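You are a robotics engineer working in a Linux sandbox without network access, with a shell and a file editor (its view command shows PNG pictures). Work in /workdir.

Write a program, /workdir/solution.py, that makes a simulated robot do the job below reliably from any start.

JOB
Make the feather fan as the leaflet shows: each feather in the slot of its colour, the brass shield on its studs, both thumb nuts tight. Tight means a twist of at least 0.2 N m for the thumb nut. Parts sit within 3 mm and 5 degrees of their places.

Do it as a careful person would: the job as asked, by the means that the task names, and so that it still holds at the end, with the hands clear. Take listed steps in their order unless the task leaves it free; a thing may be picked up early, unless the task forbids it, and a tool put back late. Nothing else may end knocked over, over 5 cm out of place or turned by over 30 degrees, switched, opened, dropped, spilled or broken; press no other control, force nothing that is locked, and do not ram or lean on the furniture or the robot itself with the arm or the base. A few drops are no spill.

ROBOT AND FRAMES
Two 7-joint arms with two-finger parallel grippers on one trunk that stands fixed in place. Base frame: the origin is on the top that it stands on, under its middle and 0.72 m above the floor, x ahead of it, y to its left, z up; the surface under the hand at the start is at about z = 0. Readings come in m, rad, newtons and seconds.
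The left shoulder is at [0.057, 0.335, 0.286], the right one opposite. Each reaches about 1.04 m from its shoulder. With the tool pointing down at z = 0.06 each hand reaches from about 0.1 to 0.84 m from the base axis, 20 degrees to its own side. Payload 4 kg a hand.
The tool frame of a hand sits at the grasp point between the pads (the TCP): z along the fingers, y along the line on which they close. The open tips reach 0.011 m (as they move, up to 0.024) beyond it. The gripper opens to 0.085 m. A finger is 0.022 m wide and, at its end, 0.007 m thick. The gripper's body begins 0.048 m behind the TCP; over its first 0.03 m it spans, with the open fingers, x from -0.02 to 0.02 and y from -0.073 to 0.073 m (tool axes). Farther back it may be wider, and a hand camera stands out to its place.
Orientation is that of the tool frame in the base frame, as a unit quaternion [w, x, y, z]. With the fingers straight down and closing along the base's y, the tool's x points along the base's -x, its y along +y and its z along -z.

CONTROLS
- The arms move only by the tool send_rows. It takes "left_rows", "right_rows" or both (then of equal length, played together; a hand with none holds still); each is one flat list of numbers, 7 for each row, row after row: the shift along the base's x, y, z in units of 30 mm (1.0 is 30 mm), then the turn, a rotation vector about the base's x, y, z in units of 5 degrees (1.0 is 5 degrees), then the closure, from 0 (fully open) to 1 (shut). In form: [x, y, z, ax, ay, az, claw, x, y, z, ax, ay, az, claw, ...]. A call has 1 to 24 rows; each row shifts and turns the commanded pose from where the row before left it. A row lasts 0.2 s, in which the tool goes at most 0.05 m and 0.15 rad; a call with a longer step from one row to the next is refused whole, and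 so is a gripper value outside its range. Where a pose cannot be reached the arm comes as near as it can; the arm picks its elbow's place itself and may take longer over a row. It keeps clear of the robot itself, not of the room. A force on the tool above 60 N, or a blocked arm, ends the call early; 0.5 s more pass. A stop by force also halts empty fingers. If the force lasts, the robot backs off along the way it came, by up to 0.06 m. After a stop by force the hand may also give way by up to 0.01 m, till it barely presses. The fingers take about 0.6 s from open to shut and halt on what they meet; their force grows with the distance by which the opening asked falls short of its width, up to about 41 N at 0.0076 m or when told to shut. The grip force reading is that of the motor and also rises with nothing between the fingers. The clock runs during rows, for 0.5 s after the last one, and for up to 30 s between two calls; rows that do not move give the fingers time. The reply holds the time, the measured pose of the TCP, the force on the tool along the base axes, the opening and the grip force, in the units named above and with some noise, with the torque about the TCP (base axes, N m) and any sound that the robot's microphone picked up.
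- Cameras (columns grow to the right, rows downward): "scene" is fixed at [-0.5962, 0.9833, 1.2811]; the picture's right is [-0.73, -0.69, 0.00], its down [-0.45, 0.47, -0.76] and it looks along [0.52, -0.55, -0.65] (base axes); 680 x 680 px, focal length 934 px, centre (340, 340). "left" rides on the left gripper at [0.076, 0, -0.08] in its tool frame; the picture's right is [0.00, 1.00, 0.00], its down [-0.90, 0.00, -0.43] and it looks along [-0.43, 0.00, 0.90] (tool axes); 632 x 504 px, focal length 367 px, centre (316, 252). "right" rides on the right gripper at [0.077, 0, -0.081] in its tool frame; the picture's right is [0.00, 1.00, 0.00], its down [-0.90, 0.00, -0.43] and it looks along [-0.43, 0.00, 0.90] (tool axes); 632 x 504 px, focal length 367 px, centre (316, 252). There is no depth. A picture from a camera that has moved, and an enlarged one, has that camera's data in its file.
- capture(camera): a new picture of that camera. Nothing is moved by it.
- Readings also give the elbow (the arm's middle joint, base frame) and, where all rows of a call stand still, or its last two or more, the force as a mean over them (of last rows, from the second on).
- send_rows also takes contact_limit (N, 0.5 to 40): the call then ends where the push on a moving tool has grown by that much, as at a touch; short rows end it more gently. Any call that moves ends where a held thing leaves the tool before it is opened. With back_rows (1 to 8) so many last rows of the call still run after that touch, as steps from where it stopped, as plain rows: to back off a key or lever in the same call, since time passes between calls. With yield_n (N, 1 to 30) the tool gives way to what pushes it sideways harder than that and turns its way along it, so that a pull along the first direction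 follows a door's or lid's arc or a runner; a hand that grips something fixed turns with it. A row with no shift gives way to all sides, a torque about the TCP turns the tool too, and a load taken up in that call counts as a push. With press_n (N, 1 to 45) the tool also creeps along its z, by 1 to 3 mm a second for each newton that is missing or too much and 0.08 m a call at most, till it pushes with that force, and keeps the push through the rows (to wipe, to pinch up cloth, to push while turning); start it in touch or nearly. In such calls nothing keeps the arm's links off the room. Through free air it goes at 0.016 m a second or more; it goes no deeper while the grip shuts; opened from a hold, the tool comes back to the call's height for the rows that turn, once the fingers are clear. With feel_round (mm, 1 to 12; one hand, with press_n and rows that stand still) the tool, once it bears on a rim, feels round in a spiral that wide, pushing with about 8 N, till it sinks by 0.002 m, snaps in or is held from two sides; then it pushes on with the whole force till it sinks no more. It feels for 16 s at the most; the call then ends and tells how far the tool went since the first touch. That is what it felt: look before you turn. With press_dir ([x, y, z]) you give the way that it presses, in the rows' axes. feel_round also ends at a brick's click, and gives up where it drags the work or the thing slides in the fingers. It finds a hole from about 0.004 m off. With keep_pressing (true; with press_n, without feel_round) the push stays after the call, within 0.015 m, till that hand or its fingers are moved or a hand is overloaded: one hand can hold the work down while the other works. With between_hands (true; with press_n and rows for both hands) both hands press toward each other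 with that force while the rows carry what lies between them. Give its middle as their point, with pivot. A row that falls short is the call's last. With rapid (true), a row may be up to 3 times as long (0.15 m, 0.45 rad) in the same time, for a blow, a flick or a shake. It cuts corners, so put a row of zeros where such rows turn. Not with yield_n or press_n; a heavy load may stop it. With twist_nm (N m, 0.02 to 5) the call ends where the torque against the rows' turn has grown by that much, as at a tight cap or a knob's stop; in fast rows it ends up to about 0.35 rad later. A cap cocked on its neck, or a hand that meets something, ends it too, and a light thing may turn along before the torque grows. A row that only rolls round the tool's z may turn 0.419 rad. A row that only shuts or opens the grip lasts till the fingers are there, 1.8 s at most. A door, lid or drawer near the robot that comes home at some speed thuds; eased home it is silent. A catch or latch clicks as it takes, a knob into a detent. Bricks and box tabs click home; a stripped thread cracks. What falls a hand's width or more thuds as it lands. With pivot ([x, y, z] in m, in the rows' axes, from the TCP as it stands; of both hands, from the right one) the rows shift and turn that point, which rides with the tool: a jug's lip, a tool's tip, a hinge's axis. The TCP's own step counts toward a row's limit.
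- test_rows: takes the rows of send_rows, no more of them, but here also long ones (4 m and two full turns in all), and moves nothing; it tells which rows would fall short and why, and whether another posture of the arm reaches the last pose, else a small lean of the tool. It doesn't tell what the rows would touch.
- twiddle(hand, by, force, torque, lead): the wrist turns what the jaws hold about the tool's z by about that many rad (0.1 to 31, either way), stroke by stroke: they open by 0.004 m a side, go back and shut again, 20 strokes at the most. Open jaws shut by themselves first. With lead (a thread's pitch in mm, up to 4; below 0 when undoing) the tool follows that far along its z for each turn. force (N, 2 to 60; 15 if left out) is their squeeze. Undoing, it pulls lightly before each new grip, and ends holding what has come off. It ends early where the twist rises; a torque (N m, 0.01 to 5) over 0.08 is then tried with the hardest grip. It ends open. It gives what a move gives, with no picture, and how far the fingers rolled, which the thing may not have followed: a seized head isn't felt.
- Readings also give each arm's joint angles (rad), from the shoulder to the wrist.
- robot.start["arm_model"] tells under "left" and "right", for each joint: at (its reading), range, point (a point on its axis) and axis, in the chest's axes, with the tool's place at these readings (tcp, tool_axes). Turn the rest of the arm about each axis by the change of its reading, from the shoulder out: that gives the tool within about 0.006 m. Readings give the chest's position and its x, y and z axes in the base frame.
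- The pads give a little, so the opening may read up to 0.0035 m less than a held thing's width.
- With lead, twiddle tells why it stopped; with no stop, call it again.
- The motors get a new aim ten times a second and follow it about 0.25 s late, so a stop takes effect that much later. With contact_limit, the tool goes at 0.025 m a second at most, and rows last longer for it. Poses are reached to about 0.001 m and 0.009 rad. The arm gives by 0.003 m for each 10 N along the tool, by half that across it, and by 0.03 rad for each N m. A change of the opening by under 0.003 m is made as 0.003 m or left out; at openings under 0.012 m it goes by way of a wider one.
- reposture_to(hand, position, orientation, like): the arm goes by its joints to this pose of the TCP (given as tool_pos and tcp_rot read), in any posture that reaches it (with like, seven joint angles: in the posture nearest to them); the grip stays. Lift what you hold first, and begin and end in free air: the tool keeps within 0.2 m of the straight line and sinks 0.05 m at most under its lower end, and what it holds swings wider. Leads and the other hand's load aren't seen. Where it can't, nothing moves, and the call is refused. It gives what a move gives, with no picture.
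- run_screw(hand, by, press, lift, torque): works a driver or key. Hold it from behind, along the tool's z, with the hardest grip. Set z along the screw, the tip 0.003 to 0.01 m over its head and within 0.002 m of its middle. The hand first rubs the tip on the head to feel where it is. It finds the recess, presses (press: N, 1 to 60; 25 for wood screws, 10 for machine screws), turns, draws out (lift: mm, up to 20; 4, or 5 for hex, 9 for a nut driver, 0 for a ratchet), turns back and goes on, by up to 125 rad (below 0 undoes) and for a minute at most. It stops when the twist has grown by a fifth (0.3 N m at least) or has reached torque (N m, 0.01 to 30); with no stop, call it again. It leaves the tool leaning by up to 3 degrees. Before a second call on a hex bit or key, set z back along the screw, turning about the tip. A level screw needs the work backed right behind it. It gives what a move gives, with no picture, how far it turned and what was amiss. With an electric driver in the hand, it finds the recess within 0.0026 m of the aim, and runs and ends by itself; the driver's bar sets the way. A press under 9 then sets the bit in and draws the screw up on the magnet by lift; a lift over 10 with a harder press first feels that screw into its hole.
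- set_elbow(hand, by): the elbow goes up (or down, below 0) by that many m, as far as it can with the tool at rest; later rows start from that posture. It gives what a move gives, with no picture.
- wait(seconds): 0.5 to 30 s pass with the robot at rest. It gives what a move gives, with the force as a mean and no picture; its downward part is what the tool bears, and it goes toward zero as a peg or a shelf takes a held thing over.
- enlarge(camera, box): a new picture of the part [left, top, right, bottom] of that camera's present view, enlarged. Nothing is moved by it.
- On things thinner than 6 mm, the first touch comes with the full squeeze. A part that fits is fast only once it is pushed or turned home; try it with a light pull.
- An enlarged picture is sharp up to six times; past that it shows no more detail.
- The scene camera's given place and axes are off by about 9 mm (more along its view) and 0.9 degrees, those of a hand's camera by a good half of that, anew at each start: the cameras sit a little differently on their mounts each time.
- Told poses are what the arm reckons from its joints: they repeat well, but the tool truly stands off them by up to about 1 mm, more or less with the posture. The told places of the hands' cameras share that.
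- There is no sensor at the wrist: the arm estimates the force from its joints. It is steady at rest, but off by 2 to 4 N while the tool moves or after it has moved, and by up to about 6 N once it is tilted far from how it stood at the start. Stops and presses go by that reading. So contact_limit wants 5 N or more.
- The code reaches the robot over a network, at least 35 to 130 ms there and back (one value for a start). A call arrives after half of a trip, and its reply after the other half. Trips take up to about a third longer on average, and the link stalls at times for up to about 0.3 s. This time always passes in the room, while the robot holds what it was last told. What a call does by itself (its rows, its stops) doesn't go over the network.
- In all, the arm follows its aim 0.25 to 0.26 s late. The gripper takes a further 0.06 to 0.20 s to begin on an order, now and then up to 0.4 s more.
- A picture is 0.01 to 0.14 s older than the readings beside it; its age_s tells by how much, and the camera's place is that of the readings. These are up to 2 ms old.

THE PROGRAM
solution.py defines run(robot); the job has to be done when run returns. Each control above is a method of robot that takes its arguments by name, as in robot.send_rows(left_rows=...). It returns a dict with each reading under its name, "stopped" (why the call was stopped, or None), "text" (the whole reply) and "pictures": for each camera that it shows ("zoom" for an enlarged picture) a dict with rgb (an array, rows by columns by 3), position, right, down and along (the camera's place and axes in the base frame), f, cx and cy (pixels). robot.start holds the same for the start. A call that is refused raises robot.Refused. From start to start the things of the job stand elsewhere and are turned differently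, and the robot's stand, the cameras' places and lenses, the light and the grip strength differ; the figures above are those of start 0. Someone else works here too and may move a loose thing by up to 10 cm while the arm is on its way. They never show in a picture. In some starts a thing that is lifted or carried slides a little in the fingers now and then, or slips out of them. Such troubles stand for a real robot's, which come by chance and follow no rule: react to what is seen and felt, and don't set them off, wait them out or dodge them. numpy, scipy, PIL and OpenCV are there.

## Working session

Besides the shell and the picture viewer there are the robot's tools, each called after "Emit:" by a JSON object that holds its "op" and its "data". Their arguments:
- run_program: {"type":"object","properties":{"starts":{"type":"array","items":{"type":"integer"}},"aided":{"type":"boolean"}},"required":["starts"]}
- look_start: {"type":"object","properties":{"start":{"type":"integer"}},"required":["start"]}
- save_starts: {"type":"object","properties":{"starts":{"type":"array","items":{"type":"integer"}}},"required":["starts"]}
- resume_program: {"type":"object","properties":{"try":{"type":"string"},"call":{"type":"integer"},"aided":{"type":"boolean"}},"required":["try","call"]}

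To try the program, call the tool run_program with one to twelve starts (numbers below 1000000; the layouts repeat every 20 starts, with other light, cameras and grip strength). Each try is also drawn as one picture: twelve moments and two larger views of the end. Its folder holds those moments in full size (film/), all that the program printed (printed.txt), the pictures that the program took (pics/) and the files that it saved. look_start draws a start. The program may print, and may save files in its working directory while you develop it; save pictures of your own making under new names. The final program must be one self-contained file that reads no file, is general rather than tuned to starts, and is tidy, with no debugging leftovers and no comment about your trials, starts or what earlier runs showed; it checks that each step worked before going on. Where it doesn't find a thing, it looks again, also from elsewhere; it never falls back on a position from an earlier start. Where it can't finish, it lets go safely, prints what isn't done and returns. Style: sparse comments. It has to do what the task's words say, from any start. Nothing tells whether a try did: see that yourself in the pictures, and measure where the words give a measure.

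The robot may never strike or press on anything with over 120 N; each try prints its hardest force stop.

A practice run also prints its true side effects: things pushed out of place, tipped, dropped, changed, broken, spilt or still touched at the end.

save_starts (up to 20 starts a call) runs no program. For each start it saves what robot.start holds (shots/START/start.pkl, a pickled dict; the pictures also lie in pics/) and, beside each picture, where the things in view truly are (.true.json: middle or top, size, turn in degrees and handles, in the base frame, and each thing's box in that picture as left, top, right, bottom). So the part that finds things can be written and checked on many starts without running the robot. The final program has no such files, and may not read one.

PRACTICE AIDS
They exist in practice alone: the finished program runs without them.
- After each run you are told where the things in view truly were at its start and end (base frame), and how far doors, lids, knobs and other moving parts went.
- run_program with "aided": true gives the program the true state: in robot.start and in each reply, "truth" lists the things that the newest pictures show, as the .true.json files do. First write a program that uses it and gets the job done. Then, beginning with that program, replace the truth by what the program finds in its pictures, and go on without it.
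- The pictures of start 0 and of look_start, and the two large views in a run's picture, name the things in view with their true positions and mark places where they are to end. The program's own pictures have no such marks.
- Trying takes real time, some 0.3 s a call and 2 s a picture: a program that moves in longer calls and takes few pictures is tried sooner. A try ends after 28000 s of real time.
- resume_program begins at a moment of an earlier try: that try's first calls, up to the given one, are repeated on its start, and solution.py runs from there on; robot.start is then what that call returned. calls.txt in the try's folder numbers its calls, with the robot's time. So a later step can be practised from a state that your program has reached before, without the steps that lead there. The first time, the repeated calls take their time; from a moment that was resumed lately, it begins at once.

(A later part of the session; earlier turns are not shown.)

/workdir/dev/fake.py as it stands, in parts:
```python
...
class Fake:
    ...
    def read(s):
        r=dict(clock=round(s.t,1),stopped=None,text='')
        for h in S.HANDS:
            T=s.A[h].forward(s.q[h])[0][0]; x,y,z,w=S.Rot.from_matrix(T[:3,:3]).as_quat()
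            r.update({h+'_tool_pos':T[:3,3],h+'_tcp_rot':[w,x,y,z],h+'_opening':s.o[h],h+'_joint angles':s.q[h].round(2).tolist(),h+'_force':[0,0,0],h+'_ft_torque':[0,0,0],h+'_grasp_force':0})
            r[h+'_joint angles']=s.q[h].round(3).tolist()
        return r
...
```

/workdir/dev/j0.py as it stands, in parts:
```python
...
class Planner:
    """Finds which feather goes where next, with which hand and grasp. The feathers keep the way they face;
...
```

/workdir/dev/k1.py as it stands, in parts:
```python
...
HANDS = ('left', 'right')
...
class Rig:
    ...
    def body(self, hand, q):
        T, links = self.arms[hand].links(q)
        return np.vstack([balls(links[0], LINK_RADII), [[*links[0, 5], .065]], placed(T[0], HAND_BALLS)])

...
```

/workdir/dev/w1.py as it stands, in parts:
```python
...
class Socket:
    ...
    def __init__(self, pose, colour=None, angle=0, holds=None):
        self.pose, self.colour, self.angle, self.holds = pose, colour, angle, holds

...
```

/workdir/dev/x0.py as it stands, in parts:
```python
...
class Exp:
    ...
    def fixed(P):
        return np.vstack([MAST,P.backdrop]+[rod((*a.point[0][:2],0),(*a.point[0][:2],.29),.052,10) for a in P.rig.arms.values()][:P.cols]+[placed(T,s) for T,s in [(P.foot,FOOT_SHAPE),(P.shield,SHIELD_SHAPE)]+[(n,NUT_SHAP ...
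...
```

```bash
cd /workdir/dev; cat k1.py
```

```text
from functools import cache
from heapq import heappop, heappush
from itertools import count, product

import cv2
import numpy as np
from scipy.optimize import least_squares
from scipy.sparse.csgraph import shortest_path
from scipy.spatial.transform import Rotation as Rot

HANDS = ('left', 'right')
OTHER = {'left': 'right', 'right': 'left'}
SIDE = {'left': 1, 'right': -1}
X, Y, Z = np.eye(3)
inv = np.linalg.inv
norm = np.linalg.norm


class Failed(Exception):
    pass


# ---- geometry

def unit(v):
    return v / norm(v, axis=-1, keepdims=True)


def frame(R=np.eye(3), p=(0, 0, 0)):
    T = np.eye(4)
    T[:3, :3], T[:3, 3] = R, p
    return T


def shift(x=0., y=0., z=0.):
    return frame(p=(x, y, z))


def turn(axis, deg):
    return frame(Rot.from_rotvec(np.radians(deg) * axis).as_matrix())


def nudge(v):
    return frame(Rot.from_rotvec(v[3:6]).as_matrix(), v[:3])


def apply(T, points):
    return np.asarray(points) @ T[:3, :3].T + T[:3, 3]


def pointing(heading, tilt):
    """Tool leaning by tilt from the vertical, its fingers toward heading, its camera underneath."""
    return turn(Z, heading) @ turn(Y, 180 - tilt)


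def balls(points, radius):
    points = np.reshape(points, (-1, 3))
    return np.c_[points, np.broadcast_to(radius, len(points))]


def rod(a, b, radius, n):
    return balls(np.linspace(a, b, n), radius)


def slab(xs, ys, top, radius):
    axes = [np.linspace(a + radius, b - radius, int((b - a) / radius / 1.4) + 1) for a, b in (xs, ys)]
    return balls(np.stack(np.meshgrid(*axes, top - radius), -1), radius)


def placed(T, shape):
    return np.c_[apply(T, shape[:, :3]), shape[:, 3]]


def ball_gap(centres, radii, shape):
    flat = centres.reshape(-1, 3)
    square = (flat ** 2).sum(1)[:, None] + (shape[:, :3] ** 2).sum(1) - 2 * flat @ shape[:, :3].T
    gap = (np.sqrt(np.maximum(square, 0)) - shape[:, 3]).min(1)
    return (gap.reshape(centres.shape[:2]) - radii).min(1)


# ---- the robot's body

MAST = np.vstack([rod((0, 0, .03), (0, 0, .09), .055, 2), rod((-.07, 0, .1), (.09, 0, .1), .035, 6),
                  rod((0, 0, .09), (-.144, 0, .715), .028, 20), rod((-.144, 0, .715), (-.14, 0, .87), .035, 5),
                  rod((-.14, 0, .87), (0, 0, .83), .07, 4)])
LINK_RADII = np.repeat([.05, .052, .048, .045], [6, 12, 10, 4])
HAND_BALLS = np.array([[0, 0, -.02, .07], [.02, 0, -.08, .09], [.02, 0, -.14, .09]])
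CAMERA = frame(np.c_[Y, unit(np.array([-.9, 0, -.43])), unit(np.array([-.43, 0, .9]))], (.076, 0, -.08))


def fingertip(opening):
    return np.sqrt(.0575 ** 2 - (opening / 2 - .0055) ** 2) - .033


def hand_gap(T, opening, shape):
    """Least distance between the hand, at each of the poses T, and a set of balls."""
    h, tip = opening / 2, fingertip(opening)
    finger = [(.011, h, h + .0065, tip - .006, tip),
              (.011, h, h + .013, tip - .0375, tip - .006),
              (.0135, h, h + .022, tip - .046, tip - .0375),
              (.0195, max(0, h - .012), h + .032, tip - .064, tip - .046),
              (.0195, 0, max(.052, h + .031), tip - .078, tip - .064),
              (.0195, 0, max(.063, h + .028), -.095, tip - .078)]
    boxes = [(-x, x, *sorted((s * a, s * b)), c, d) for x, a, b, c, d in finger for s in (-1, 1)]
    boxes += [(-.0375, .0375, -.0425, .0425, -.15, -.075), (-.055, -.03, -.02, .02, -.125, -.083),
              (.03, .1, -.047, .047, -.125, -.078), (-.045, .085, -.05, .05, -.185, -.125)]
    boxes = np.reshape(boxes, (-1, 3, 2))
    middle, half = boxes.mean(2), np.diff(boxes)[..., 0] / 2
    T = np.reshape(T, (-1, 4, 4))
    local = (shape[:, :3] - T[:, None, :3, 3]) @ T[:, :3, :3]
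    i, j = np.nonzero((np.abs(local - [.02, 0, -.08]) - shape[:, 3:] < [.11, .105, .135]).all(2))
    d = np.abs(local[i, j, None] - middle) - half
    d = norm(np.maximum(d, 0), axis=2) + np.minimum(d.max(2), 0)
    gap = (T[:, 2, :3] @ middle.T - np.abs(T[:, 2, :3]) @ half.T).min(1) + T[:, 2, 3] - BOARD
    np.minimum.at(gap, i, d.min(1) - shape[j, 3])
    return np.minimum(gap, .03)


class Arm:
    """Kinematics of one arm, for many postures at once."""

    def __init__(self, start, hand):
        model, chest = start['arm_model'][hand], np.array(start['chest position'])
        self.at, self.axis = np.array(model['at']), unit(np.array(model['axis']))
        self.low, self.high = np.array(model['range']).T
        self.point = np.array(model['point']) + chest
        self.tool = frame(Rot.from_matrix(np.array(model['tool_axes']).T).as_matrix(), model['tcp'] + chest)
        self.cross = np.array([np.cross(np.eye(3), a) for a in self.axis])
        self.seeds = np.random.default_rng(0).uniform(self.low, self.high, (96, 7)) * [1, .5, 1, 1, 1, .8, 1]

    def forward(self, q):
        d = (np.atleast_2d(q) - self.at)[..., None, None]
        turns = np.eye(3) + np.sin(d) * self.cross + (1 - np.cos(d)) * (self.cross @ self.cross)
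        T = np.tile(np.eye(4), (len(d), 1, 1))
        points, axes = np.empty((2, len(d), 7, 3))
        R, t = T[:, :3, :3], T[:, :3, 3]
        for i in range(7):
            points[:, i], axes[:, i] = R @ self.point[i] + t, R @ self.axis[i]
            R = R @ turns[:, i]
            t = points[:, i] - R @ self.point[i]
        T[:, :3, :3], T[:, :3, 3] = R, t
        T = T @ self.tool
        return T, points, np.concatenate([np.cross(axes, T[:, None, :3, 3] - points), .3 * axes], 2)

    def inverse(self, goal, q, steps=20):
        q = np.array(np.atleast_2d(q), float)
        for _ in range(steps):
            T, _, J = self.forward(q)
            spin = Rot.from_matrix(goal[:3, :3] @ T[:, :3, :3].transpose(0, 2, 1)).as_rotvec()
            error = np.c_[goal[:3, 3] - T[:, :3, 3], .3 * spin]
            good = norm(error, axis=1) < 1e-4
            if good.all():
                break
            dq = (J @ np.linalg.solve(J.transpose(0, 2, 1) @ J + 1e-4 * np.eye(6), error[..., None]))[..., 0]
            q += dq * np.minimum(1, .6 / (np.abs(dq).max(1, keepdims=True) + 1e-9))
        return q, good

    def ease(self, q):
        """1 where every joint is far enough from its stops for the arm to follow rows calmly."""
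        slack = np.minimum(q - self.low, self.high - q)
        return (slack / [.4, .4, .4, .12, .4, .3, .4]).min(-1)

    def links(self, q):
        T, points, _ = self.forward(q)
        shoulder, elbow, wrist = points[:, 1], points[:, 3], points[:, 5]
        flange = T[:, :3, 3] - .19 * T[:, :3, 2]
        spans = [(shoulder * [1, 1, 0], shoulder, 6), (shoulder, elbow, 12), (elbow, wrist, 10), (wrist, flange, 4)]
        return T, np.concatenate([np.linspace(a, b, n + 1, axis=1)[:, 1:] for a, b, n in spans], 1)


class Rig:
    """Both arms, with what they hold and what stands around them."""

    def __init__(self, robot):
        self.robot, self.state = robot, robot.start
        self.arms = {h: Arm(robot.start, h) for h in HANDS}
        self.claw = {h: float(np.clip(1 - self.opening(h) / .085, 0, 1)) for h in HANDS}
        self.load = dict.fromkeys(HANDS)
        self.random = np.random.default_rng(0)

    def joints(self, hand):
        return np.array(self.state[hand + '_joint angles'])

    def pose(self, hand):
        w, x, y, z = self.state[hand + '_tcp_rot']
        return frame(Rot.from_quat([x, y, z, w]).as_matrix(), self.state[hand + '_tool_pos'])

    def opening(self, hand):
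        return self.state[hand + '_opening']

    def body(self, hand, q):
        T, links = self.arms[hand].links(q)
        return np.vstack([balls(links[0], LINK_RADII), [[*links[0, 5], .065]], placed(T[0], HAND_BALLS)])

    def link_gap(self, links, world):
        links, radii = links[:, 8:], LINK_RADII[8:]
        room = np.minimum(links - [-.35, -.9, 0], [.9, .9, 1.4] - links).min(2) - radii
        return np.minimum(ball_gap(links, radii, world), room.min(1)) - .01

    def postures(self, hand, path, world):
        """Postures at the first pose of a path, and for each a mark: 1 if it follows the path with ease."""
        arm = self.arms[hand]
        spans = [norm(apply(T, [0, 0, -.31]) - arm.point[1]) for T in path]
        if min(spans) < .245 or max(spans) > .73:
            return np.zeros((0, 7)), np.zeros(0)
        q, good = arm.inverse(path[0], np.vstack([arm.seeds, self.joints(hand)]))
        q = (q + np.pi) % (2 * np.pi) - np.pi
        q = first = q[good & (arm.ease(q) > .1)]
        mark = np.ones(len(q))
        for T in path if len(q) else ():
            q, good = arm.inverse(T, q, 8)
            agility = np.linalg.svd(arm.forward(q)[2], compute_uv=False)[:, -1]
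            gap = self.link_gap(arm.links(q)[1], world)
            mark = np.min([mark, good, arm.ease(q), agility / .06, gap / .015], 0)
        return first, mark

    def route(self, hand, goal, world):
        """Postures that lead to the goal on straight lines of the joints."""
        arm, start, load = self.arms[hand], self.joints(hand), self.load[hand]
        world = np.vstack([world, self.body(OTHER[hand], self.joints(OTHER[hand]))])
        column = self.body(hand, start)[:12]

        def gaps(q):
            T, links = arm.links(q)
            near = np.vstack([world, column[:6]])
            gap = np.minimum(hand_gap(T, self.opening(hand), near), self.link_gap(links, world))
            if load is not None:
                held = load[:, :3] @ T[:, :3, :3].transpose(0, 2, 1) + T[:, None, :3, 3]
                gap = np.min([gap, ball_gap(held, load[:, 3], near), (held[..., 2] - load[:, 3]).min(1) - BOARD], 0)
            return gap, T[:, :3, 3]

        end_gaps, ends = gaps([start, goal])

        def free(q):
            gap, p = gaps(q)
            need = (end_gaps - .003 + .1 * norm(p[:, None] - ends, axis=2)).min(1)
            return gap > np.minimum(need, .022), p

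        def passable(a, b):
            n = int(np.abs(b - a) @ [.7, .7, .5, .5, .35, .35, .1] / .02) + 3
            for count in (7, n):
                ok, p = free(np.linspace(a, b, count))
                line = np.linspace(p[0], p[-1], count)
                if not ok.all() or norm(p - line, axis=1).max() > .15 or p[:, 2].min() < line[:, 2].min() - .04:
                    return False
            return True

        if passable(start, goal):
            return [goal]
        raised = [arm.inverse(shift(z=z) @ arm.forward(q)[0][0], q)[0][0] for q in (start, goal) for z in (.06, .12, .2)]
        for spread in (.25, .5, .9):
            a, b = np.array(raised)[self.random.integers(0, 3, (2, 120)) + [[0], [3]]]
            via = np.vstack([raised, a + self.random.random((120, 1)) * (b - a) + self.random.normal(0, spread, a.shape)])
            via = via[arm.ease(via) > .1]
            nodes = np.vstack([start, goal, via[free(via)[0]]])
            cost = np.abs(nodes[:, None] - nodes).max(2) + .3 * norm(nodes[:, None] - nodes, axis=2) + .3
            tested = set()
            for _ in range(150):
                before = shortest_path(cost, indices=0, return_predecessors=True)[1]
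                if before[1] < 0:
                    break
                way = [1]
                while way[0]:
                    way.insert(0, before[way[0]])
                for edge in zip(way, way[1:]):
                    if edge not in tested and not passable(*nodes[list(edge)]):
                        cost[edge] = cost[edge[::-1]] = 0
                        break
                    tested.add(edge)
                else:
                    return nodes[way[1:]]
        return None

    def travel(self, hand, path, world):
        """Brings the tool to the first pose of a path, in a posture that suits all of it."""
        arm = self.arms[hand]
        q, mark = self.postures(hand, path, np.vstack([world, self.body(OTHER[hand], self.joints(OTHER[hand]))]))
        q, mark = q[mark > 0], mark[mark > 0]
        if len(q):
            elbow = arm.forward(q)[1][:, 3, 2]
            merit = 3 * mark + 2 * elbow - .25 * np.abs(q - self.joints(hand)).max(1) - .1 * np.abs(q[:, [0, 2]]).sum(1)
            q = q[np.argsort(-merit)[:4]]
        for goal in q:
            route = self.route(hand, goal, world)
            if route is not None and all(self.reposture(hand, via) for via in route):
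                return
        raise Failed(f'the {hand} arm finds no way to {np.round(path[0][:3, 3], 2)}')

    def reposture(self, hand, q):
        T = self.arms[hand].forward(q)[0][0]
        x, y, z, w = Rot.from_matrix(T[:3, :3]).as_quat().tolist()
        try:
            self.state = self.robot.reposture_to(hand=hand, position=T[:3, 3].tolist(), orientation=[w, x, y, z],
                                                 like=q.tolist())
        except self.robot.Refused as refusal:
            debug('refused', refusal, self.joints(hand), q.round(2))
            return False
        return norm(self.pose(hand)[:3, 3] - T[:3, 3]) < .01

    def send(self, hand, rows, **options):
        for i in range(0, len(rows), 24):
            flat = [float(v) for row in rows[i:i + 24] for v in (*row, self.claw[hand])]
            self.state = self.robot.send_rows(**{hand + '_rows': flat}, **options)
            if self.state['stopped']:
                return False
        return True

    def glide(self, hand, *poses, step=.015, **options):
        """Straight lines through the poses; False if the move was stopped."""
        rows, here = [], self.pose(hand)
        for T in poses:
            move, spin = T[:3, 3] - here[:3, 3], Rot.from_matrix(T[:3, :3] @ here[:3, :3].T).as_rotvec()
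            n = int(max(norm(move) / step, norm(spin) / .12)) + 1
            rows += [np.r_[move / .03, spin / np.radians(5)] / n] * n
            here = T
        return self.send(hand, rows, **options)

    def grip(self, hand, opening):
        self.claw[hand] = float(np.clip(1 - opening / .085, 0, 1))
        self.send(hand, [np.zeros(6)])
        return self.opening(hand)
```

```bash
cd /workdir/dev; cat w1.py j0.py
```

```text
# ---- the parts, in metres; a feather's frame lies where its tang enters a slot, z along the quill

BOARD, RACK, MARBLE = .009, .0315, .031
ARCH_AXIS, ARCH_RADIUS, TANG = .007, .074, .0205
ROWS = ((.0492, {-40: 'red', -24: 'green', -8: 'brown', 8: 'brown', 24: 'green', 40: 'red'}),
        (.0192, {-32: 'yellow', -16: 'blue', 0: 'white', 16: 'blue', 32: 'yellow'}))
LENGTH = dict(red=.1545, green=.1545, brown=.1545, yellow=.1095, blue=.1095, white=.1095)
STUDS, STUD_TOP = np.array([[-.038, -.068, MARBLE], [-.038, .068, MARBLE]]), .047


def on_arch(x, angle, radius=ARCH_RADIUS):
    return shift(x, 0, ARCH_AXIS) @ turn(X, -angle) @ shift(z=radius)


def feather_shape(colour):
    length = LENGTH[colour]
    parts = [rod((0, 0, .008), (0, 0, .023), .006, 4)]
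    for z in np.arange(.03, length, .006):
        half = min(.017, .006 + .031 * (z - .028) / (length - .028), .008 + .6 * (length - z)) - .0015
        parts.append(rod((0, -half, z), (0, half, z), .0015, 5))
    return np.vstack(parts)


FEATHER = {colour: feather_shape(colour) for colour in LENGTH}
RACK_SHAPE = slab((-.012, .012), (-.032, .032), 0, .006)
FOOT_SHAPE = np.vstack([slab((-.065, .065), (-.12, .12), MARBLE, .008)]
                       + [placed(on_arch(0, a), rod((.014, 0, -.006), (.054, 0, -.006), .006, 6)) for a in range(-70, 71, 7)]
                       + [rod(s, s + .013 * Z, .003, 4) for s in STUDS])
SHIELD_SHAPE = np.vstack([slab((-.02, .032), (-.082, .082), .003, .0045), rod((0, 0, .005), (0, 0, .012), .009, 2)]
                         + [placed(turn(X, a), rod((.0305, 0, .02), (.0305, 0, .045), .003, 5)) for a in range(-90, 91, 12)])
NUT_SHAPE = balls([[.0065 * np.cos(a), .0065 * np.sin(a), -.0065] for a in np.arange(6) * np.pi / 3], .0065)


def feather_grasp(heading, tilt):
    """The tool in a feather's frame: the pads hold the collar and pass under the vane."""
    return shift(z=.025) @ pointing(heading, tilt) @ shift(.011, 0, -.014)


GRASP_OPENING, RELEASE_OPENING = .02, .0155
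GRASPS = [(side + swing, tilt) for swings, tilts in (((0,), (30, 25, 35, 22)), ((-15, 15), (30, 25)),
                                                     ((-30, 30), (33, 38)), ((-90, 90), (35, 30, 42)))
          for tilt in tilts for swing in swings for side in (0, 180) if abs(side + swing) < 260 and (side, swing) != (180, -90)]


def feather_path(seat, grasp):
    """Tool poses: standing off, over the slot, in the slot, and drawn back from the collar."""
    return [seat @ shift(z=.035) @ grasp @ shift(z=-.055), seat @ shift(z=TANG + .005) @ grasp, seat @ grasp,
            seat @ grasp @ shift(z=-.028)]


class Socket:
    """A slot of the arch (with its colour and angle) or a hole in a rack."""

    def __init__(self, pose, colour=None, angle=0, holds=None):
        self.pose, self.colour, self.angle, self.holds = pose, colour, angle, holds

    def feather_pose(self):
        sag = 3.4 * np.sign(self.angle)
        return self.pose @ shift(z=-.01) @ turn(X, -sag) @ shift(z=.01)


# ---- the order of the moves

class Planner:
    """Finds which feather goes where next, with which hand and grasp. The feathers keep the way they face;
    one that no hand can carry straight to its slot rests in an empty rack hole and is taken anew."""

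    def __init__(self, rig, fixed, parked):
        self.rig, self.fixed, self.parked = rig, fixed, parked
        self.gap, self.reach = cache(self.gap), cache(self.reach)

    def gap(self, socket, grasp, opening, other, colour):
        off, over, home, back = feather_path(socket.pose, feather_grasp(*grasp))
        if other is None:
            world = self.fixed
        elif other is socket:
            vane = placed(socket.pose, FEATHER[colour][FEATHER[colour][:, 2] > .04])
            return 1 if grasp[0] % 180 == 90 else hand_gap(home, .012, vane)[0] + .001
        elif norm(other.pose[:3, 3] - socket.pose[:3, 3]) > .25:
            return 1
        else:
            world = placed(other.feather_pose(), FEATHER[colour])
        return min(hand_gap([home, back, off], opening, world).min(),
                   hand_gap([over, (over + home) / 2], .012, world).min())

    def reach(self, socket, grasp, hand):
        world = np.vstack([self.fixed[self.fixed[:, 3] > .02], self.rig.body(OTHER[hand], self.parked[OTHER[hand]])])
        return self.rig.postures(hand, feather_path(socket.pose, feather_grasp(*grasp)), world)[1].max(initial=0)

    def best_grasp(self, source, target, filled):
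        others = [(None, None)] + [(s, c) for s, c in filled.items() if s is not source]
        best = np.inf, None
        for rank, grasp in enumerate(GRASPS):
            if rank * .01 > best[0]:
                break
            gap = self.gap(source, grasp, 0, source, filled[source])
            for socket, opening in ((source, GRASP_OPENING), (target, RELEASE_OPENING)):
                for other, colour in others:
                    if gap > -.002:
                        gap = min(gap, self.gap(socket, grasp, opening, other, colour))
            for hand in HANDS:
                mark = min(1, (gap + .002) / .004)
                for socket in (source, target):
                    if mark > 0:
                        mark = min(mark, self.reach(socket, grasp, hand))
                if mark > 0:
                    best = min(best, (rank * .01 + 8 * (1 - mark) ** 2, (hand, grasp)))
        return best

    def plan(self, holes, row, slots):
        order = count()
        heap, seen = [(0, 0, 0, {s: s.holds for s in holes + slots if s.holds}, [], ())], set()
        while heap:
            guess, _, cost, filled, moves, legs = heappop(heap)
            if len(legs) > 1:
                source, target = legs[:2]
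                extra, way = self.best_grasp(source, target, filled)
                if way:
                    filled = {target if s is source else s: colour for s, colour in filled.items()}
                    heappush(heap, (guess + extra, -next(order), cost + extra, filled, moves + [legs[:2] + way], legs[1:]))
            elif frozenset(filled.items()) not in seen:
                seen.add(frozenset(filled.items()))
                empty = [s for s in row if s not in filled]
                if not empty:
                    return moves
                for source, slot in product(holes, empty):
                    if filled.get(source) == slot.colour:
                        for legs in [(source, slot)] + [(source, rest, slot) for rest in holes if rest not in filled]:
                            paid = cost + len(legs) - 1
                            heappush(heap, (paid + 1.1 * len(empty), -next(order), paid, filled, moves, legs))
        raise Failed('no way to bring the remaining feathers to their slots')
```

```bash
cd /workdir/dev; cat x0.py x3.py x1.py fake.py sh.py
```

```text
import pickle, time
np.set_printoptions(precision=4, suppress=True, linewidth=200)
debug=print
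class Exp:
    cols=0
    def __init__(P, robot):
        P.robot = robot; P.rig = rig = Rig(robot); P.n = 0
        P.foot=shift(.31,.085); P.shield=shift(.209,-.29,.017); P.nuts=[shift(.215,y,.022) for y in (.27,.34)]
        P.holes=[Socket(shift(x,y,RACK),holds=c) for x,y,c in [(.3,.265,'brown'),(.3,.327,'red'),(.3,.389,'red'),(.38,.295,'brown'),(.38,.357,'green'),(.38,.419,'green'),(.3,-.235,'blue'),(.3,-.297,'yellow'),(.3,-.359,'blue'),(.38,-.265,'yellow'),(.38,-.327,'white')]]
        P.rows=[[Socket(P.foot@on_arch(x,a),c,a) for a,c in r.items()] for x,r in ROWS]
        P.backdrop=np.vstack([rod((.53+.17*t,-.6,.265*t),(.53+.17*t,.6,.265*t),.025,36) for t in np.linspace(0,1,10)])
        P.parked={}
        for h in HANDS:
            q,m=rig.postures(h,[P.park_pose(h)],P.fixed()); el=rig.arms[h].forward(q)[1][:,3,2]
            P.parked[h]=q[np.argmax(m*3+2*el-.1*np.abs(q[:,[0,2]]).sum(1))]
    def park_pose(P,h): return shift(.34,.52*SIDE[h],.34)@pointing(-90*SIDE[h],25)
    def fixed(P):
        return np.vstack([MAST,P.backdrop]+[rod((*a.point[0][:2],0),(*a.point[0][:2],.29),.052,10) for a in P.rig.arms.values()][:P.cols]+[placed(T,s) for T,s in [(P.foot,FOOT_SHAPE),(P.shield,SHIELD_SHAPE)]+[(n,NUT_SHAPE) for n in P.nuts]+[(s.pose,RACK_SHAPE) for s in P.holes] if T is not None])
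    def world(P):
        return np.vstack([P.fixed()]+[placed(s.feather_pose(),FEATHER[s.holds]) for s in P.holes+sum(P.rows,[]) if s.holds])
    def park(P,h):
        if norm(P.rig.pose(h)[:3,3]-P.park_pose(h)[:3,3])>.01: P.go(h,[P.park_pose(h)])
    def go(P,h,path):
        t=P.rig.state['clock']; P.rig.travel(h,path,P.world()); s=P.rig.state
        print('go',h,s[h+'_joint angles'],'%.1f -> %.1f'%(t,s['clock']),s['stopped'] or '')
    def shot(P,cam,tag,at=None,size=None,info=None):
        if at is None: r=P.robot.capture(camera=cam)
        else:
            C=P.rig.pose(cam)@CAMERA; d=apply(inv(C),at); u,v=367*d[:2]/d[2]+[316,252]; w=max(53,367*size/d[2]/2)
            u=np.clip(u,w,632-w); v=np.clip(v,.8*w,504-.8*w)
            r=P.robot.enlarge(camera=cam,box=[int(u-w),int(v-.8*w),int(u+w),int(v+.8*w)])
        p=list(r['pictures'].values())[0]
        pickle.dump(dict(pic=p,cam=cam,tool={h:P.rig.pose(h) for h in HANDS},opening={h:P.rig.opening(h) for h in HANDS},truth=r.get('truth'),info=info),open(f'shot_{P.n:03d}_{tag}.pkl','wb')); P.n+=1
        return r.get('truth')
    def tell(P,h,tag,T=None):
        s=P.rig.state; Q=P.rig.pose(h)
        e='' if T is None else ('err',(Q[:3,3]-T[:3,3])*1000,np.degrees(Rot.from_matrix(Q[:3,:3]@T[:3,:3].T).as_rotvec()).round(1))
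        print(' ',tag,'t',s['clock'],'p',Q[:3,3],*e,'F',s[h+'_force'],'M',s[h+'_ft_torque'],'open',s[h+'_opening'],s[h+'_grasp_force'],s['stopped'])
def tr(truth,name): print('   truth',[(t['centre'],t['yaw'],t['tilt']) for t in truth or [] if name in t['name']])

def near(truth,colour,T):
    c=apply(T,[0,0,(LENGTH[colour]-TANG)/2]); ts=[t for t in truth or [] if t['name']==colour+' feather']
    if not ts: return 'unseen'
    t=min(ts,key=lambda t:norm(t['centre']-c))
    return 'd=%s yaw %s tilt %s'%((T[:3,:3].T@(t['centre']-c)*1000).round(1),t['yaw'],t['tilt'])
def view(target,heading,tilt,dist):
    R=pointing(heading,tilt); return shift(*target)@R@frame(CAMERA[:3,:3])@shift(z=-dist)@inv(CAMERA)
def run(robot):
    P=Exp(robot); rig=P.rig; t0=time.time()
    top=apply(P.foot,[.03,0,.075])
    for h,ys,views in (('right',(-.38,-.2),((0,10),(0,-22),(90,0))),('left',(.42,.26),((0,10),(0,-22),(90,0),(180,5)))):
        for y in ys:
            P.go(h,[shift(.25,y,.26)@pointing(0,0)]); P.shot(h,'survey_'+h)
        for hd,tl in views:
            P.go(h,[view(top,hd,tl,.23)]); P.shot(h,'cal_'+h,top,.26)
        if h=='right': P.park(h)
    P.cols=2; pl=Planner(rig,P.fixed(),P.parked); P.cols=0; slots=sum(P.rows,[])
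    for row in P.rows:
        for src,dst,h,g in pl.plan(P.holes,row,slots):
            o=OTHER[h]; c=src.holds; G=feather_grasp(*g)
            print('##',c,src.pose[:2,3],'->',dst.angle if dst.colour else dst.pose[:2,3],h,g,'real %.0f'%(time.time()-t0))
            if norm(rig.pose(o)[:3,3]-P.park_pose(o)[:3,3])>.01: P.park(o); rig.grip(o,.085)
            off,over,home,back=path=feather_path(src.pose,G)
            if abs(rig.opening(h)-GRASP_OPENING)>.003: rig.grip(h,GRASP_OPENING)
            P.go(h,[off,back,home,over]); info=dict(colour=c,grasp=g,src=src.pose,dst=dst.pose,angle=dst.angle,slot=dst.colour)
            print('   rack',near(P.shot(h,'pick',apply(src.pose,[0,0,.01]),.1,info),c,src.pose))
            rig.glide(h,back,home,step=.01); rig.grip(h,0); P.tell(h,'grip',home); H=inv(rig.pose(h))@src.pose
            rig.glide(h,over,off,step=.008)
            print('   lift',near(P.shot(h,'lift',apply(rig.pose(h)@H,[0,0,-.008]),.05,info),c,rig.pose(h)@H),rig.opening(h))
            src.holds=None; rig.load[h]=placed(inv(G),np.vstack([FEATHER[c],rod((0,0,-.017),(0,0,0),.004,4)]))
            off,over,home,back=path=feather_path(dst.pose,G)
            P.go(h,[off,over,home,back])
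            print('   off ',near(P.shot(o,'side',apply(dst.pose,[0,0,.03]),.2,info),c,rig.pose(h)@H),rig.opening(h))
            rig.glide(h,over,step=.012)
            print('   over',near(P.shot(h,'over',dst.pose[:3,3],.11,info),c,rig.pose(h)@H),rig.opening(h))
            for dx,dy in ((0,0),(-2,0),(2,0),(0,2),(0,-2),(-4,0),(4,0)):
                at=lambda u:dst.pose@shift(dx/1000,dy/1000,u)@inv(H)
                if dx or dy: rig.glide(h,at(TANG+.004))
                ok=rig.glide(h,at(TANG-.005),step=.0012,contact_limit=6) and rig.glide(h,at(-.0005),step=.003,contact_limit=7)
                u=(inv(dst.pose)@rig.pose(h)@H)[2,3]; P.tell(h,'in %d %d u=%.1f'%(dx,dy,u*1000),at(0))
                if u<.0025: break
                P.shot(h,'miss',dst.pose[:3,3],.07,info); rig.glide(h,at(TANG+.004))
            else:
                print('FAILED'); P.shot('scene','fail'); return
            rig.grip(h,RELEASE_OPENING); rig.glide(h,back,off,step=.008); rig.load[h]=None; dst.holds=c
            truth=P.shot(h,'done',dst.pose[:3,3],.16,info)
            for s in [dst]+[s for s in row if s.holds and s is not dst and abs(s.angle-dst.angle)<20 and dst.colour]: print('   done',s.angle,near(truth,s.holds,s.pose))
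    P.park(h); truth=P.shot('scene','end')
    for s in slots: print('END',s.angle,near(truth,s.holds,s.pose))
    print('real',time.time()-t0)

def run(robot):
    P=Exp(robot); rig=P.rig
    P.park('right'); h='left'
    G=shift(z=.009)@pointing(-30,8)@shift(z=-.0235)
    S=P.shield; path=[shift(.04,.05,.1)@S@G,shift(z=.035)@S@G,S@G]
    P.go(h,path); P.shot(h,'shield_off'); rig.grip(h,.04)
    rig.glide(h,*path[1:]); P.tell(h,'at',S@G); P.shot(h,'shield_at')
    rig.grip(h,0); P.tell(h,'gripped',S@G); tr(P.shot(h,'shield_grip'),'shield')
    rig.glide(h,path[1],path[0]); P.tell(h,'lifted'); tr(P.shot(h,'shield_lift'),'shield')
    P.shield=None; rig.load[h]=placed(inv(G),SHIELD_SHAPE)
    S=P.foot@shift(-.032,0,MARBLE); path=[shift(-.03,0,.07)@S@G,shift(z=.021)@S@G,S@G]
    P.go(h,path); tr(P.shot(h,'shield_off2'),'shield')
    rig.glide(h,path[1]); P.tell(h,'hover',path[1]); tr(P.shot(h,'shield_hover'),'shield'); P.shot('right','shield_side',S[:3,3],.2)
    rig.glide(h,shift(z=.011)@S@G,step=.001,contact_limit=6); P.tell(h,'entered',S@G)
    rig.glide(h,S@G,step=.002,contact_limit=6); P.tell(h,'down',S@G); P.shot(h,'shield_down')
    if norm(rig.pose(h)[:3,3]-(S@G)[:3,3])>.004: return
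    rig.grip(h,.04); rig.glide(h,path[0]); rig.load[h]=None; P.shield=S; tr(P.shot(h,'shield_done'),'shield')
    P.park('left'); h='right'
    for k,tilt in ((0,0),(1,3)):
        N=P.nuts[k]; G=shift(z=-.0085)@pointing(30,tilt)@shift(z=-.023)
        path=[shift(.01,-.05,.09)@N@G,shift(z=.03)@N@G,N@G]
        P.go(h,path); rig.grip(h,.05); P.shot(h,'nut_off',N[:3,3],.1)
        rig.glide(h,*path[1:]); P.tell(h,'at',N@G); P.shot(h,'nut_at',N[:3,3],.08)
        rig.grip(h,.02); P.tell(h,'gripped',N@G); tr(P.shot(h,'nut_grip',N[:3,3],.08),'nut')
        rig.glide(h,path[1],path[0]); P.nuts[k]=None; rig.load[h]=placed(inv(G),NUT_SHAPE)
        N=P.foot@shift(*STUDS[k][:2],STUD_TOP+.013); path=[shift(-.02,0,.05)@N@G,shift(z=.004)@N@G,N@G]
        P.go(h,path); P.shot(h,'nut_off2')
        rig.glide(h,path[1]); P.tell(h,'hover',path[1]); tr(P.shot(h,'nut_hover',N[:3,3],.08),'nut'); P.shot('left','nut_side',N[:3,3],.05)
        rig.glide(h,shift(z=-.006)@N@G,step=.001,contact_limit=6); P.tell(h,'touch',N@G); tr(P.shot('left','nut_side',N[:3,3],.05),'nut')
        if k==0:
            for i in range(4):
                rig.state=robot.twiddle(hand=h,by=(3,31,31,31)[i],lead=1.0,torque=.35); print(rig.state['text']); tr(P.shot('left','nut_side',N[:3,3],.05),'nut')
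                rig.claw[h]=1-rig.opening(h)/.085
        else:
            for i in range(3):
                T=rig.pose(h); c=N[:3,3]
                about=lambda a: shift(*c)@turn(Z,a)@shift(*-c)@T
                rig.glide(h,*[about(a) for a in range(-6,-43,-6)],twist_nm=.3); P.tell(h,'turned'); tr(P.shot('left','nut_side',N[:3,3],.05),'nut')
                rig.grip(h,.034); rig.glide(h,*[about(a) for a in range(-36,1,6)]); rig.grip(h,.02)
        rig.grip(h,.05); rig.glide(h,path[0]); rig.load[h]=None; tr(P.shot(h,'nut_done'),'nut')
"""Kinematic stand-in for the robot, to dry-run motion code offline."""
import os; os.environ['OMP_NUM_THREADS']='1';os.environ['OPENBLAS_NUM_THREADS']='1'
import sys,pickle,numpy as np
sys.path.insert(0,'/workdir'); import solution as S
class Fake:
    class Refused(Exception): pass
    def __init__(s,n):
        s.start=pickle.load(open(f'/workdir/shots/{n}/start.pkl','rb')); s.A={h:S.Arm(s.start,h) for h in S.HANDS}
        s.q={h:np.array(s.start[h+'_joint angles']) for h in S.HANDS}; s.o={h:.085 for h in S.HANDS}; s.t=0; s.ease=9
    def read(s):
        r=dict(clock=round(s.t,1),stopped=None,text='')
        for h in S.HANDS:
            T=s.A[h].forward(s.q[h])[0][0]; x,y,z,w=S.Rot.from_matrix(T[:3,:3]).as_quat()
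            r.update({h+'_tool_pos':T[:3,3],h+'_tcp_rot':[w,x,y,z],h+'_opening':s.o[h],h+'_joint angles':s.q[h].round(2).tolist(),h+'_force':[0,0,0],h+'_ft_torque':[0,0,0],h+'_grasp_force':0})
            r[h+'_joint angles']=s.q[h].round(3).tolist()
        return r
    def reposture_to(s,hand,position,orientation,like):
        s.t+=np.abs(like-s.q[hand]).max()/.33+.5; s.q[hand]=np.array(like); return s.read()
    def send_rows(s,**k):
        for h in S.HANDS:
            for r in np.reshape(k.get(h+'_rows',[]),(-1,7)):
                T=s.A[h].forward(s.q[h])[0][0]; T[:3,3]+=r[:3]*.03; T[:3,:3]=S.Rot.from_rotvec(r[3:6]*np.radians(5)).as_matrix()@T[:3,:3]
                s.q[h]=s.A[h].inverse(T,s.q[h])[0][0]; s.o[h]=max(.012,.085*(1-r[6])); s.t+=.2
                if s.A[h].ease(s.q[h])<.6: print('LOW EASE',h,s.q[h].round(2))
        s.t+=.6; return s.read()
    def capture(s,**k): return dict(pictures={'x':None})
    enlarge=capture
if __name__=='__main__':
    os.makedirs('/tmp/f',exist_ok=True); os.chdir('/tmp/f'); S.run(Fake(int(sys.argv[1])))
import sys,pickle,glob,cv2,numpy as np
cols=int(sys.argv[1]); sc=float(sys.argv[2]); fs=[f for p in sys.argv[3:] for f in sorted(glob.glob(p))]
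ims=[]
for f in fs:
    im=cv2.resize(pickle.load(open(f,'rb'))['pic']['rgb'],(int(632*sc),int(504*sc)),interpolation=cv2.INTER_AREA).copy()
    cv2.putText(im,f.split('/')[-2][4:]+' '+f.split('/')[-1][5:-4],(3,14),0,.45,(0,255,255),1); ims.append(im)
while len(ims)%cols: ims.append(ims[0]*0)
cv2.imwrite('/workdir/pics/m.png',np.vstack([np.hstack(ims[i:i+cols]) for i in range(0,len(ims),cols)])[...,::-1])
```

```bash
cd /workdir/dev; python - <<'E'
import re
s=open('j0.py').read()
s=s.replace("""    def __init__(self, rig, fixed, parked):
        self.rig, self.fixed, self.parked = rig, fixed, parked
""","""    def __init__(self, rig, fixed, parked):
        self.rig, self.parked, self.large = rig, parked, fixed[fixed[:, 3] > .02]
        self.fixed = np.vstack([fixed] + [rig.body(h, parked[h])[:6] for h in HANDS])
""")
s=s.replace("self.fixed[self.fixed[:, 3] > .02], self.rig.body","self.large, self.rig.body")
open('j0.py','w').write(s)
s=open('x3.py').read()
s=s.replace("P.cols=2; pl=Planner(rig,P.fixed(),P.parked); P.cols=0;","pl=Planner(rig,P.fixed(),P.parked);")
s=s.replace("(('right',(-.38,-.2),((0,10),(0,-22),(90,0)))","(('right',(-.38,-.2),((0,10),(0,-22),(45,0)))")
open('x3.py','w').write(s)
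E
cat k1.py w1.py j0.py x0.py x3.py > ../solution.py; time python fake.py 1 2>&1 | grep -v "^  " | tail -80
```

```text
go right [1.436, -0.721, 0.876, 2.227, 0.537, 1.447, 2.366] 0.0 -> 5.2 
go right [0.929, -0.144, 0.288, 2.147, 0.045, 1.133, 2.479] 5.2 -> 7.5 
go right [1.163, 0.452, 0.01, 1.663, 0.189, 0.963, 1.884] 7.5 -> 9.8 
go right [0.735, 0.775, -0.084, 1.116, -0.214, 1.525, 2.378] 9.8 -> 13.4 
go right [0.615, 0.567, -0.589, 1.542, 0.335, 1.135, 2.653] 13.4 -> 15.6 
go right [-0.479, 0.301, 0.518, 1.52, -0.381, 1.732, -0.556] 15.6 -> 25.8 
go left [1.338, -0.763, 0.918, 2.202, 0.584, 1.484, 2.503] 25.8 -> 28.9 
go left [0.825, -0.232, 0.373, 2.204, 0.092, 1.155, 2.643] 28.9 -> 31.1 
go left [0.872, 0.151, -0.066, 2.111, 0.213, 0.786, 2.061] 31.1 -> 33.3 
go left [0.328, 0.565, -0.309, 1.549, -0.056, 1.367, 2.545] 33.3 -> 35.6 
go left [0.795, 0.304, 0.044, 1.857, -0.016, 0.98, 0.826] 35.6 -> 41.3 
go left [0.62, 0.376, 0.001, 1.761, -0.058, 1.076, -0.59] 41.3 -> 46.1 
## brown [0.38  0.295] -> -8 left (180, 30) real 4
go left [0.092, 0.701, 0.045, 1.532, -0.054, 1.433, -0.028] 46.9 -> 49.1 
go left [0.552, 0.784, -0.002, 1.196, -0.16, 1.679, -0.566] 55.3 -> 57.4 
## green [0.38  0.357] -> 24 left (180, 30) real 4
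go left [-0.028, 0.7, 0.044, 1.534, 0.006, 1.431, 0.067] 68.0 -> 70.4 
go left [0.019, 0.662, -0.156, 1.588, -0.354, 1.402, 0.099] 76.6 -> 78.2 
## brown [0.3   0.265] -> 8 left (180, 30) real 5
go left [0.141, 0.567, -0.004, 1.811, -0.073, 1.284, -0.106] 88.8 -> 91.7 
go left [0.299, 0.665, -0.082, 1.437, -0.25, 1.497, -0.261] 97.9 -> 100.6 
## green [0.38  0.419] -> -24 right (90, 35) real 6
go left [-0.52, 0.296, 0.459, 1.518, -0.369, 1.726, -0.574] 110.4 -> 113.4 
go right [1.104, 0.92, 0.18, 1.141, -0.751, 0.674, -2.102] 115.0 -> 124.2 
go right [0.074, 0.634, -0.032, 2.344, -1.568, 1.002, -0.191] 130.4 -> 137.2 
## red [0.3   0.327] -> -40 right (150, 33) real 11
go right [0.9, 1.158, -0.034, 0.58, -0.54, 1.5, -1.373] 147.8 -> 156.6 
go right [0.016, 0.9, -0.121, 1.712, -0.873, 1.307, 0.15] 162.8 -> 168.6 
## red [0.3   0.389] -> 40 left (210, 33) real 16
go right [-0.53, 0.295, 0.447, 1.518, -0.367, 1.724, -0.577] 178.4 -> 181.1 
go left [-0.399, 0.611, -0.034, 1.77, -0.069, 1.331, -0.123] 182.7 -> 184.7 
go left [-0.193, 0.909, 0.095, 1.668, -0.695, 1.561, 0.353] 190.9 -> 193.3 
## yellow [ 0.38  -0.265] -> [0.38  0.357] left (-90, 35) real 25
go left [0.751, 0.685, -0.161, 1.664, -0.747, 0.427, -1.792] 203.9 -> 211.4 
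go left [-0.41, 0.559, 0.369, 1.959, -0.661, 1.223, -0.386] 217.6 -> 223.5 
## yellow [0.38  0.357] -> 32 right (30, 33) real 28
go left [-0.793, 0.285, 0.087, 1.508, -0.299, 1.691, -0.675] 233.3 -> 235.2 
go right [1.273, 0.876, -0.141, 1.214, 0.77, 0.789, 1.839] 236.8 -> 246.2 
go right [1.447, 0.757, 0.047, 1.309, 0.516, 1.273, 2.191] 252.4 -> 255.0 
## blue [ 0.3   -0.235] -> [0.38  0.357] left (180, 22) real 33
go right [-0.547, 0.293, 0.422, 1.517, -0.362, 1.722, -0.584] 264.8 -> 274.4 
go left [0.964, 1.102, 0.005, 0.589, -0.318, 1.673, -0.958] 276.0 -> 282.4 
go left [-0.049, 0.578, 0.017, 1.682, 0.016, 1.265, 0.057] 288.8 -> 293.3 
## blue [0.38  0.357] -> 16 right (15, 25) real 34
go left [-0.547, 0.293, 0.423, 1.517, -0.362, 1.722, -0.584] 303.1 -> 305.6 
go right [1.3, 1.018, -0.093, 0.806, 0.508, 1.151, 1.892] 307.2 -> 316.4 
go right [1.311, 0.615, -0.086, 1.48, 0.536, 1.178, 1.838] 322.8 -> 326.9 
## yellow [ 0.3   -0.297] -> -32 left (-30, 33) real 38
go right [-0.547, 0.293, 0.422, 1.517, -0.362, 1.722, -0.584] 336.7 -> 345.5 
go left [1.285, 0.75, -0.307, 1.522, 1.021, 0.81, 1.48] 347.1 -> 355.7 
go left [1.051, 0.481, -0.425, 1.917, 0.803, 1.13, 1.87] 361.9 -> 363.6 
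## blue [ 0.3   -0.359] -> [ 0.38  -0.265] left (-90, 35) real 43
go left [1.088, 0.733, -0.005, 1.541, 2.419, -0.407, 1.084] 374.2 -> 381.6 
go left [0.762, 0.683, -0.146, 1.663, 2.377, -0.433, 1.361] 387.8 -> 389.3 
## blue [ 0.38  -0.265] -> -16 left (0, 30) real 44
go left [1.273, 0.897, -0.205, 1.139, 0.757, 1.141, 1.41] 399.9 -> 405.9 
go left [1.34, 0.396, -0.053, 1.989, 0.69, 1.05, 1.384] 412.1 -> 415.7 
## white [ 0.38  -0.327] -> 0 left (0, 25) real 45
go left [1.358, 1.054, 0.045, 0.72, 0.402, 1.285, 1.705] 426.3 -> 431.3 
go left [0.336, 0.212, -0.966, 2.238, 0.843, 0.842, 1.262] 437.7 -> 444.1 
go left [-0.547, 0.293, 0.423, 1.517, -0.362, 1.722, -0.584] 453.9 -> 462.5 
END -40 unseen
END -24 unseen
END -8 unseen
END 8 unseen
END 24 unseen
END 40 unseen
END -32 unseen
END -16 unseen
END 0 unseen
END 16 unseen
END 32 unseen
real 49.75634717941284
real	0m50.302s
user	0m40.252s
sys	0m9.559s
```

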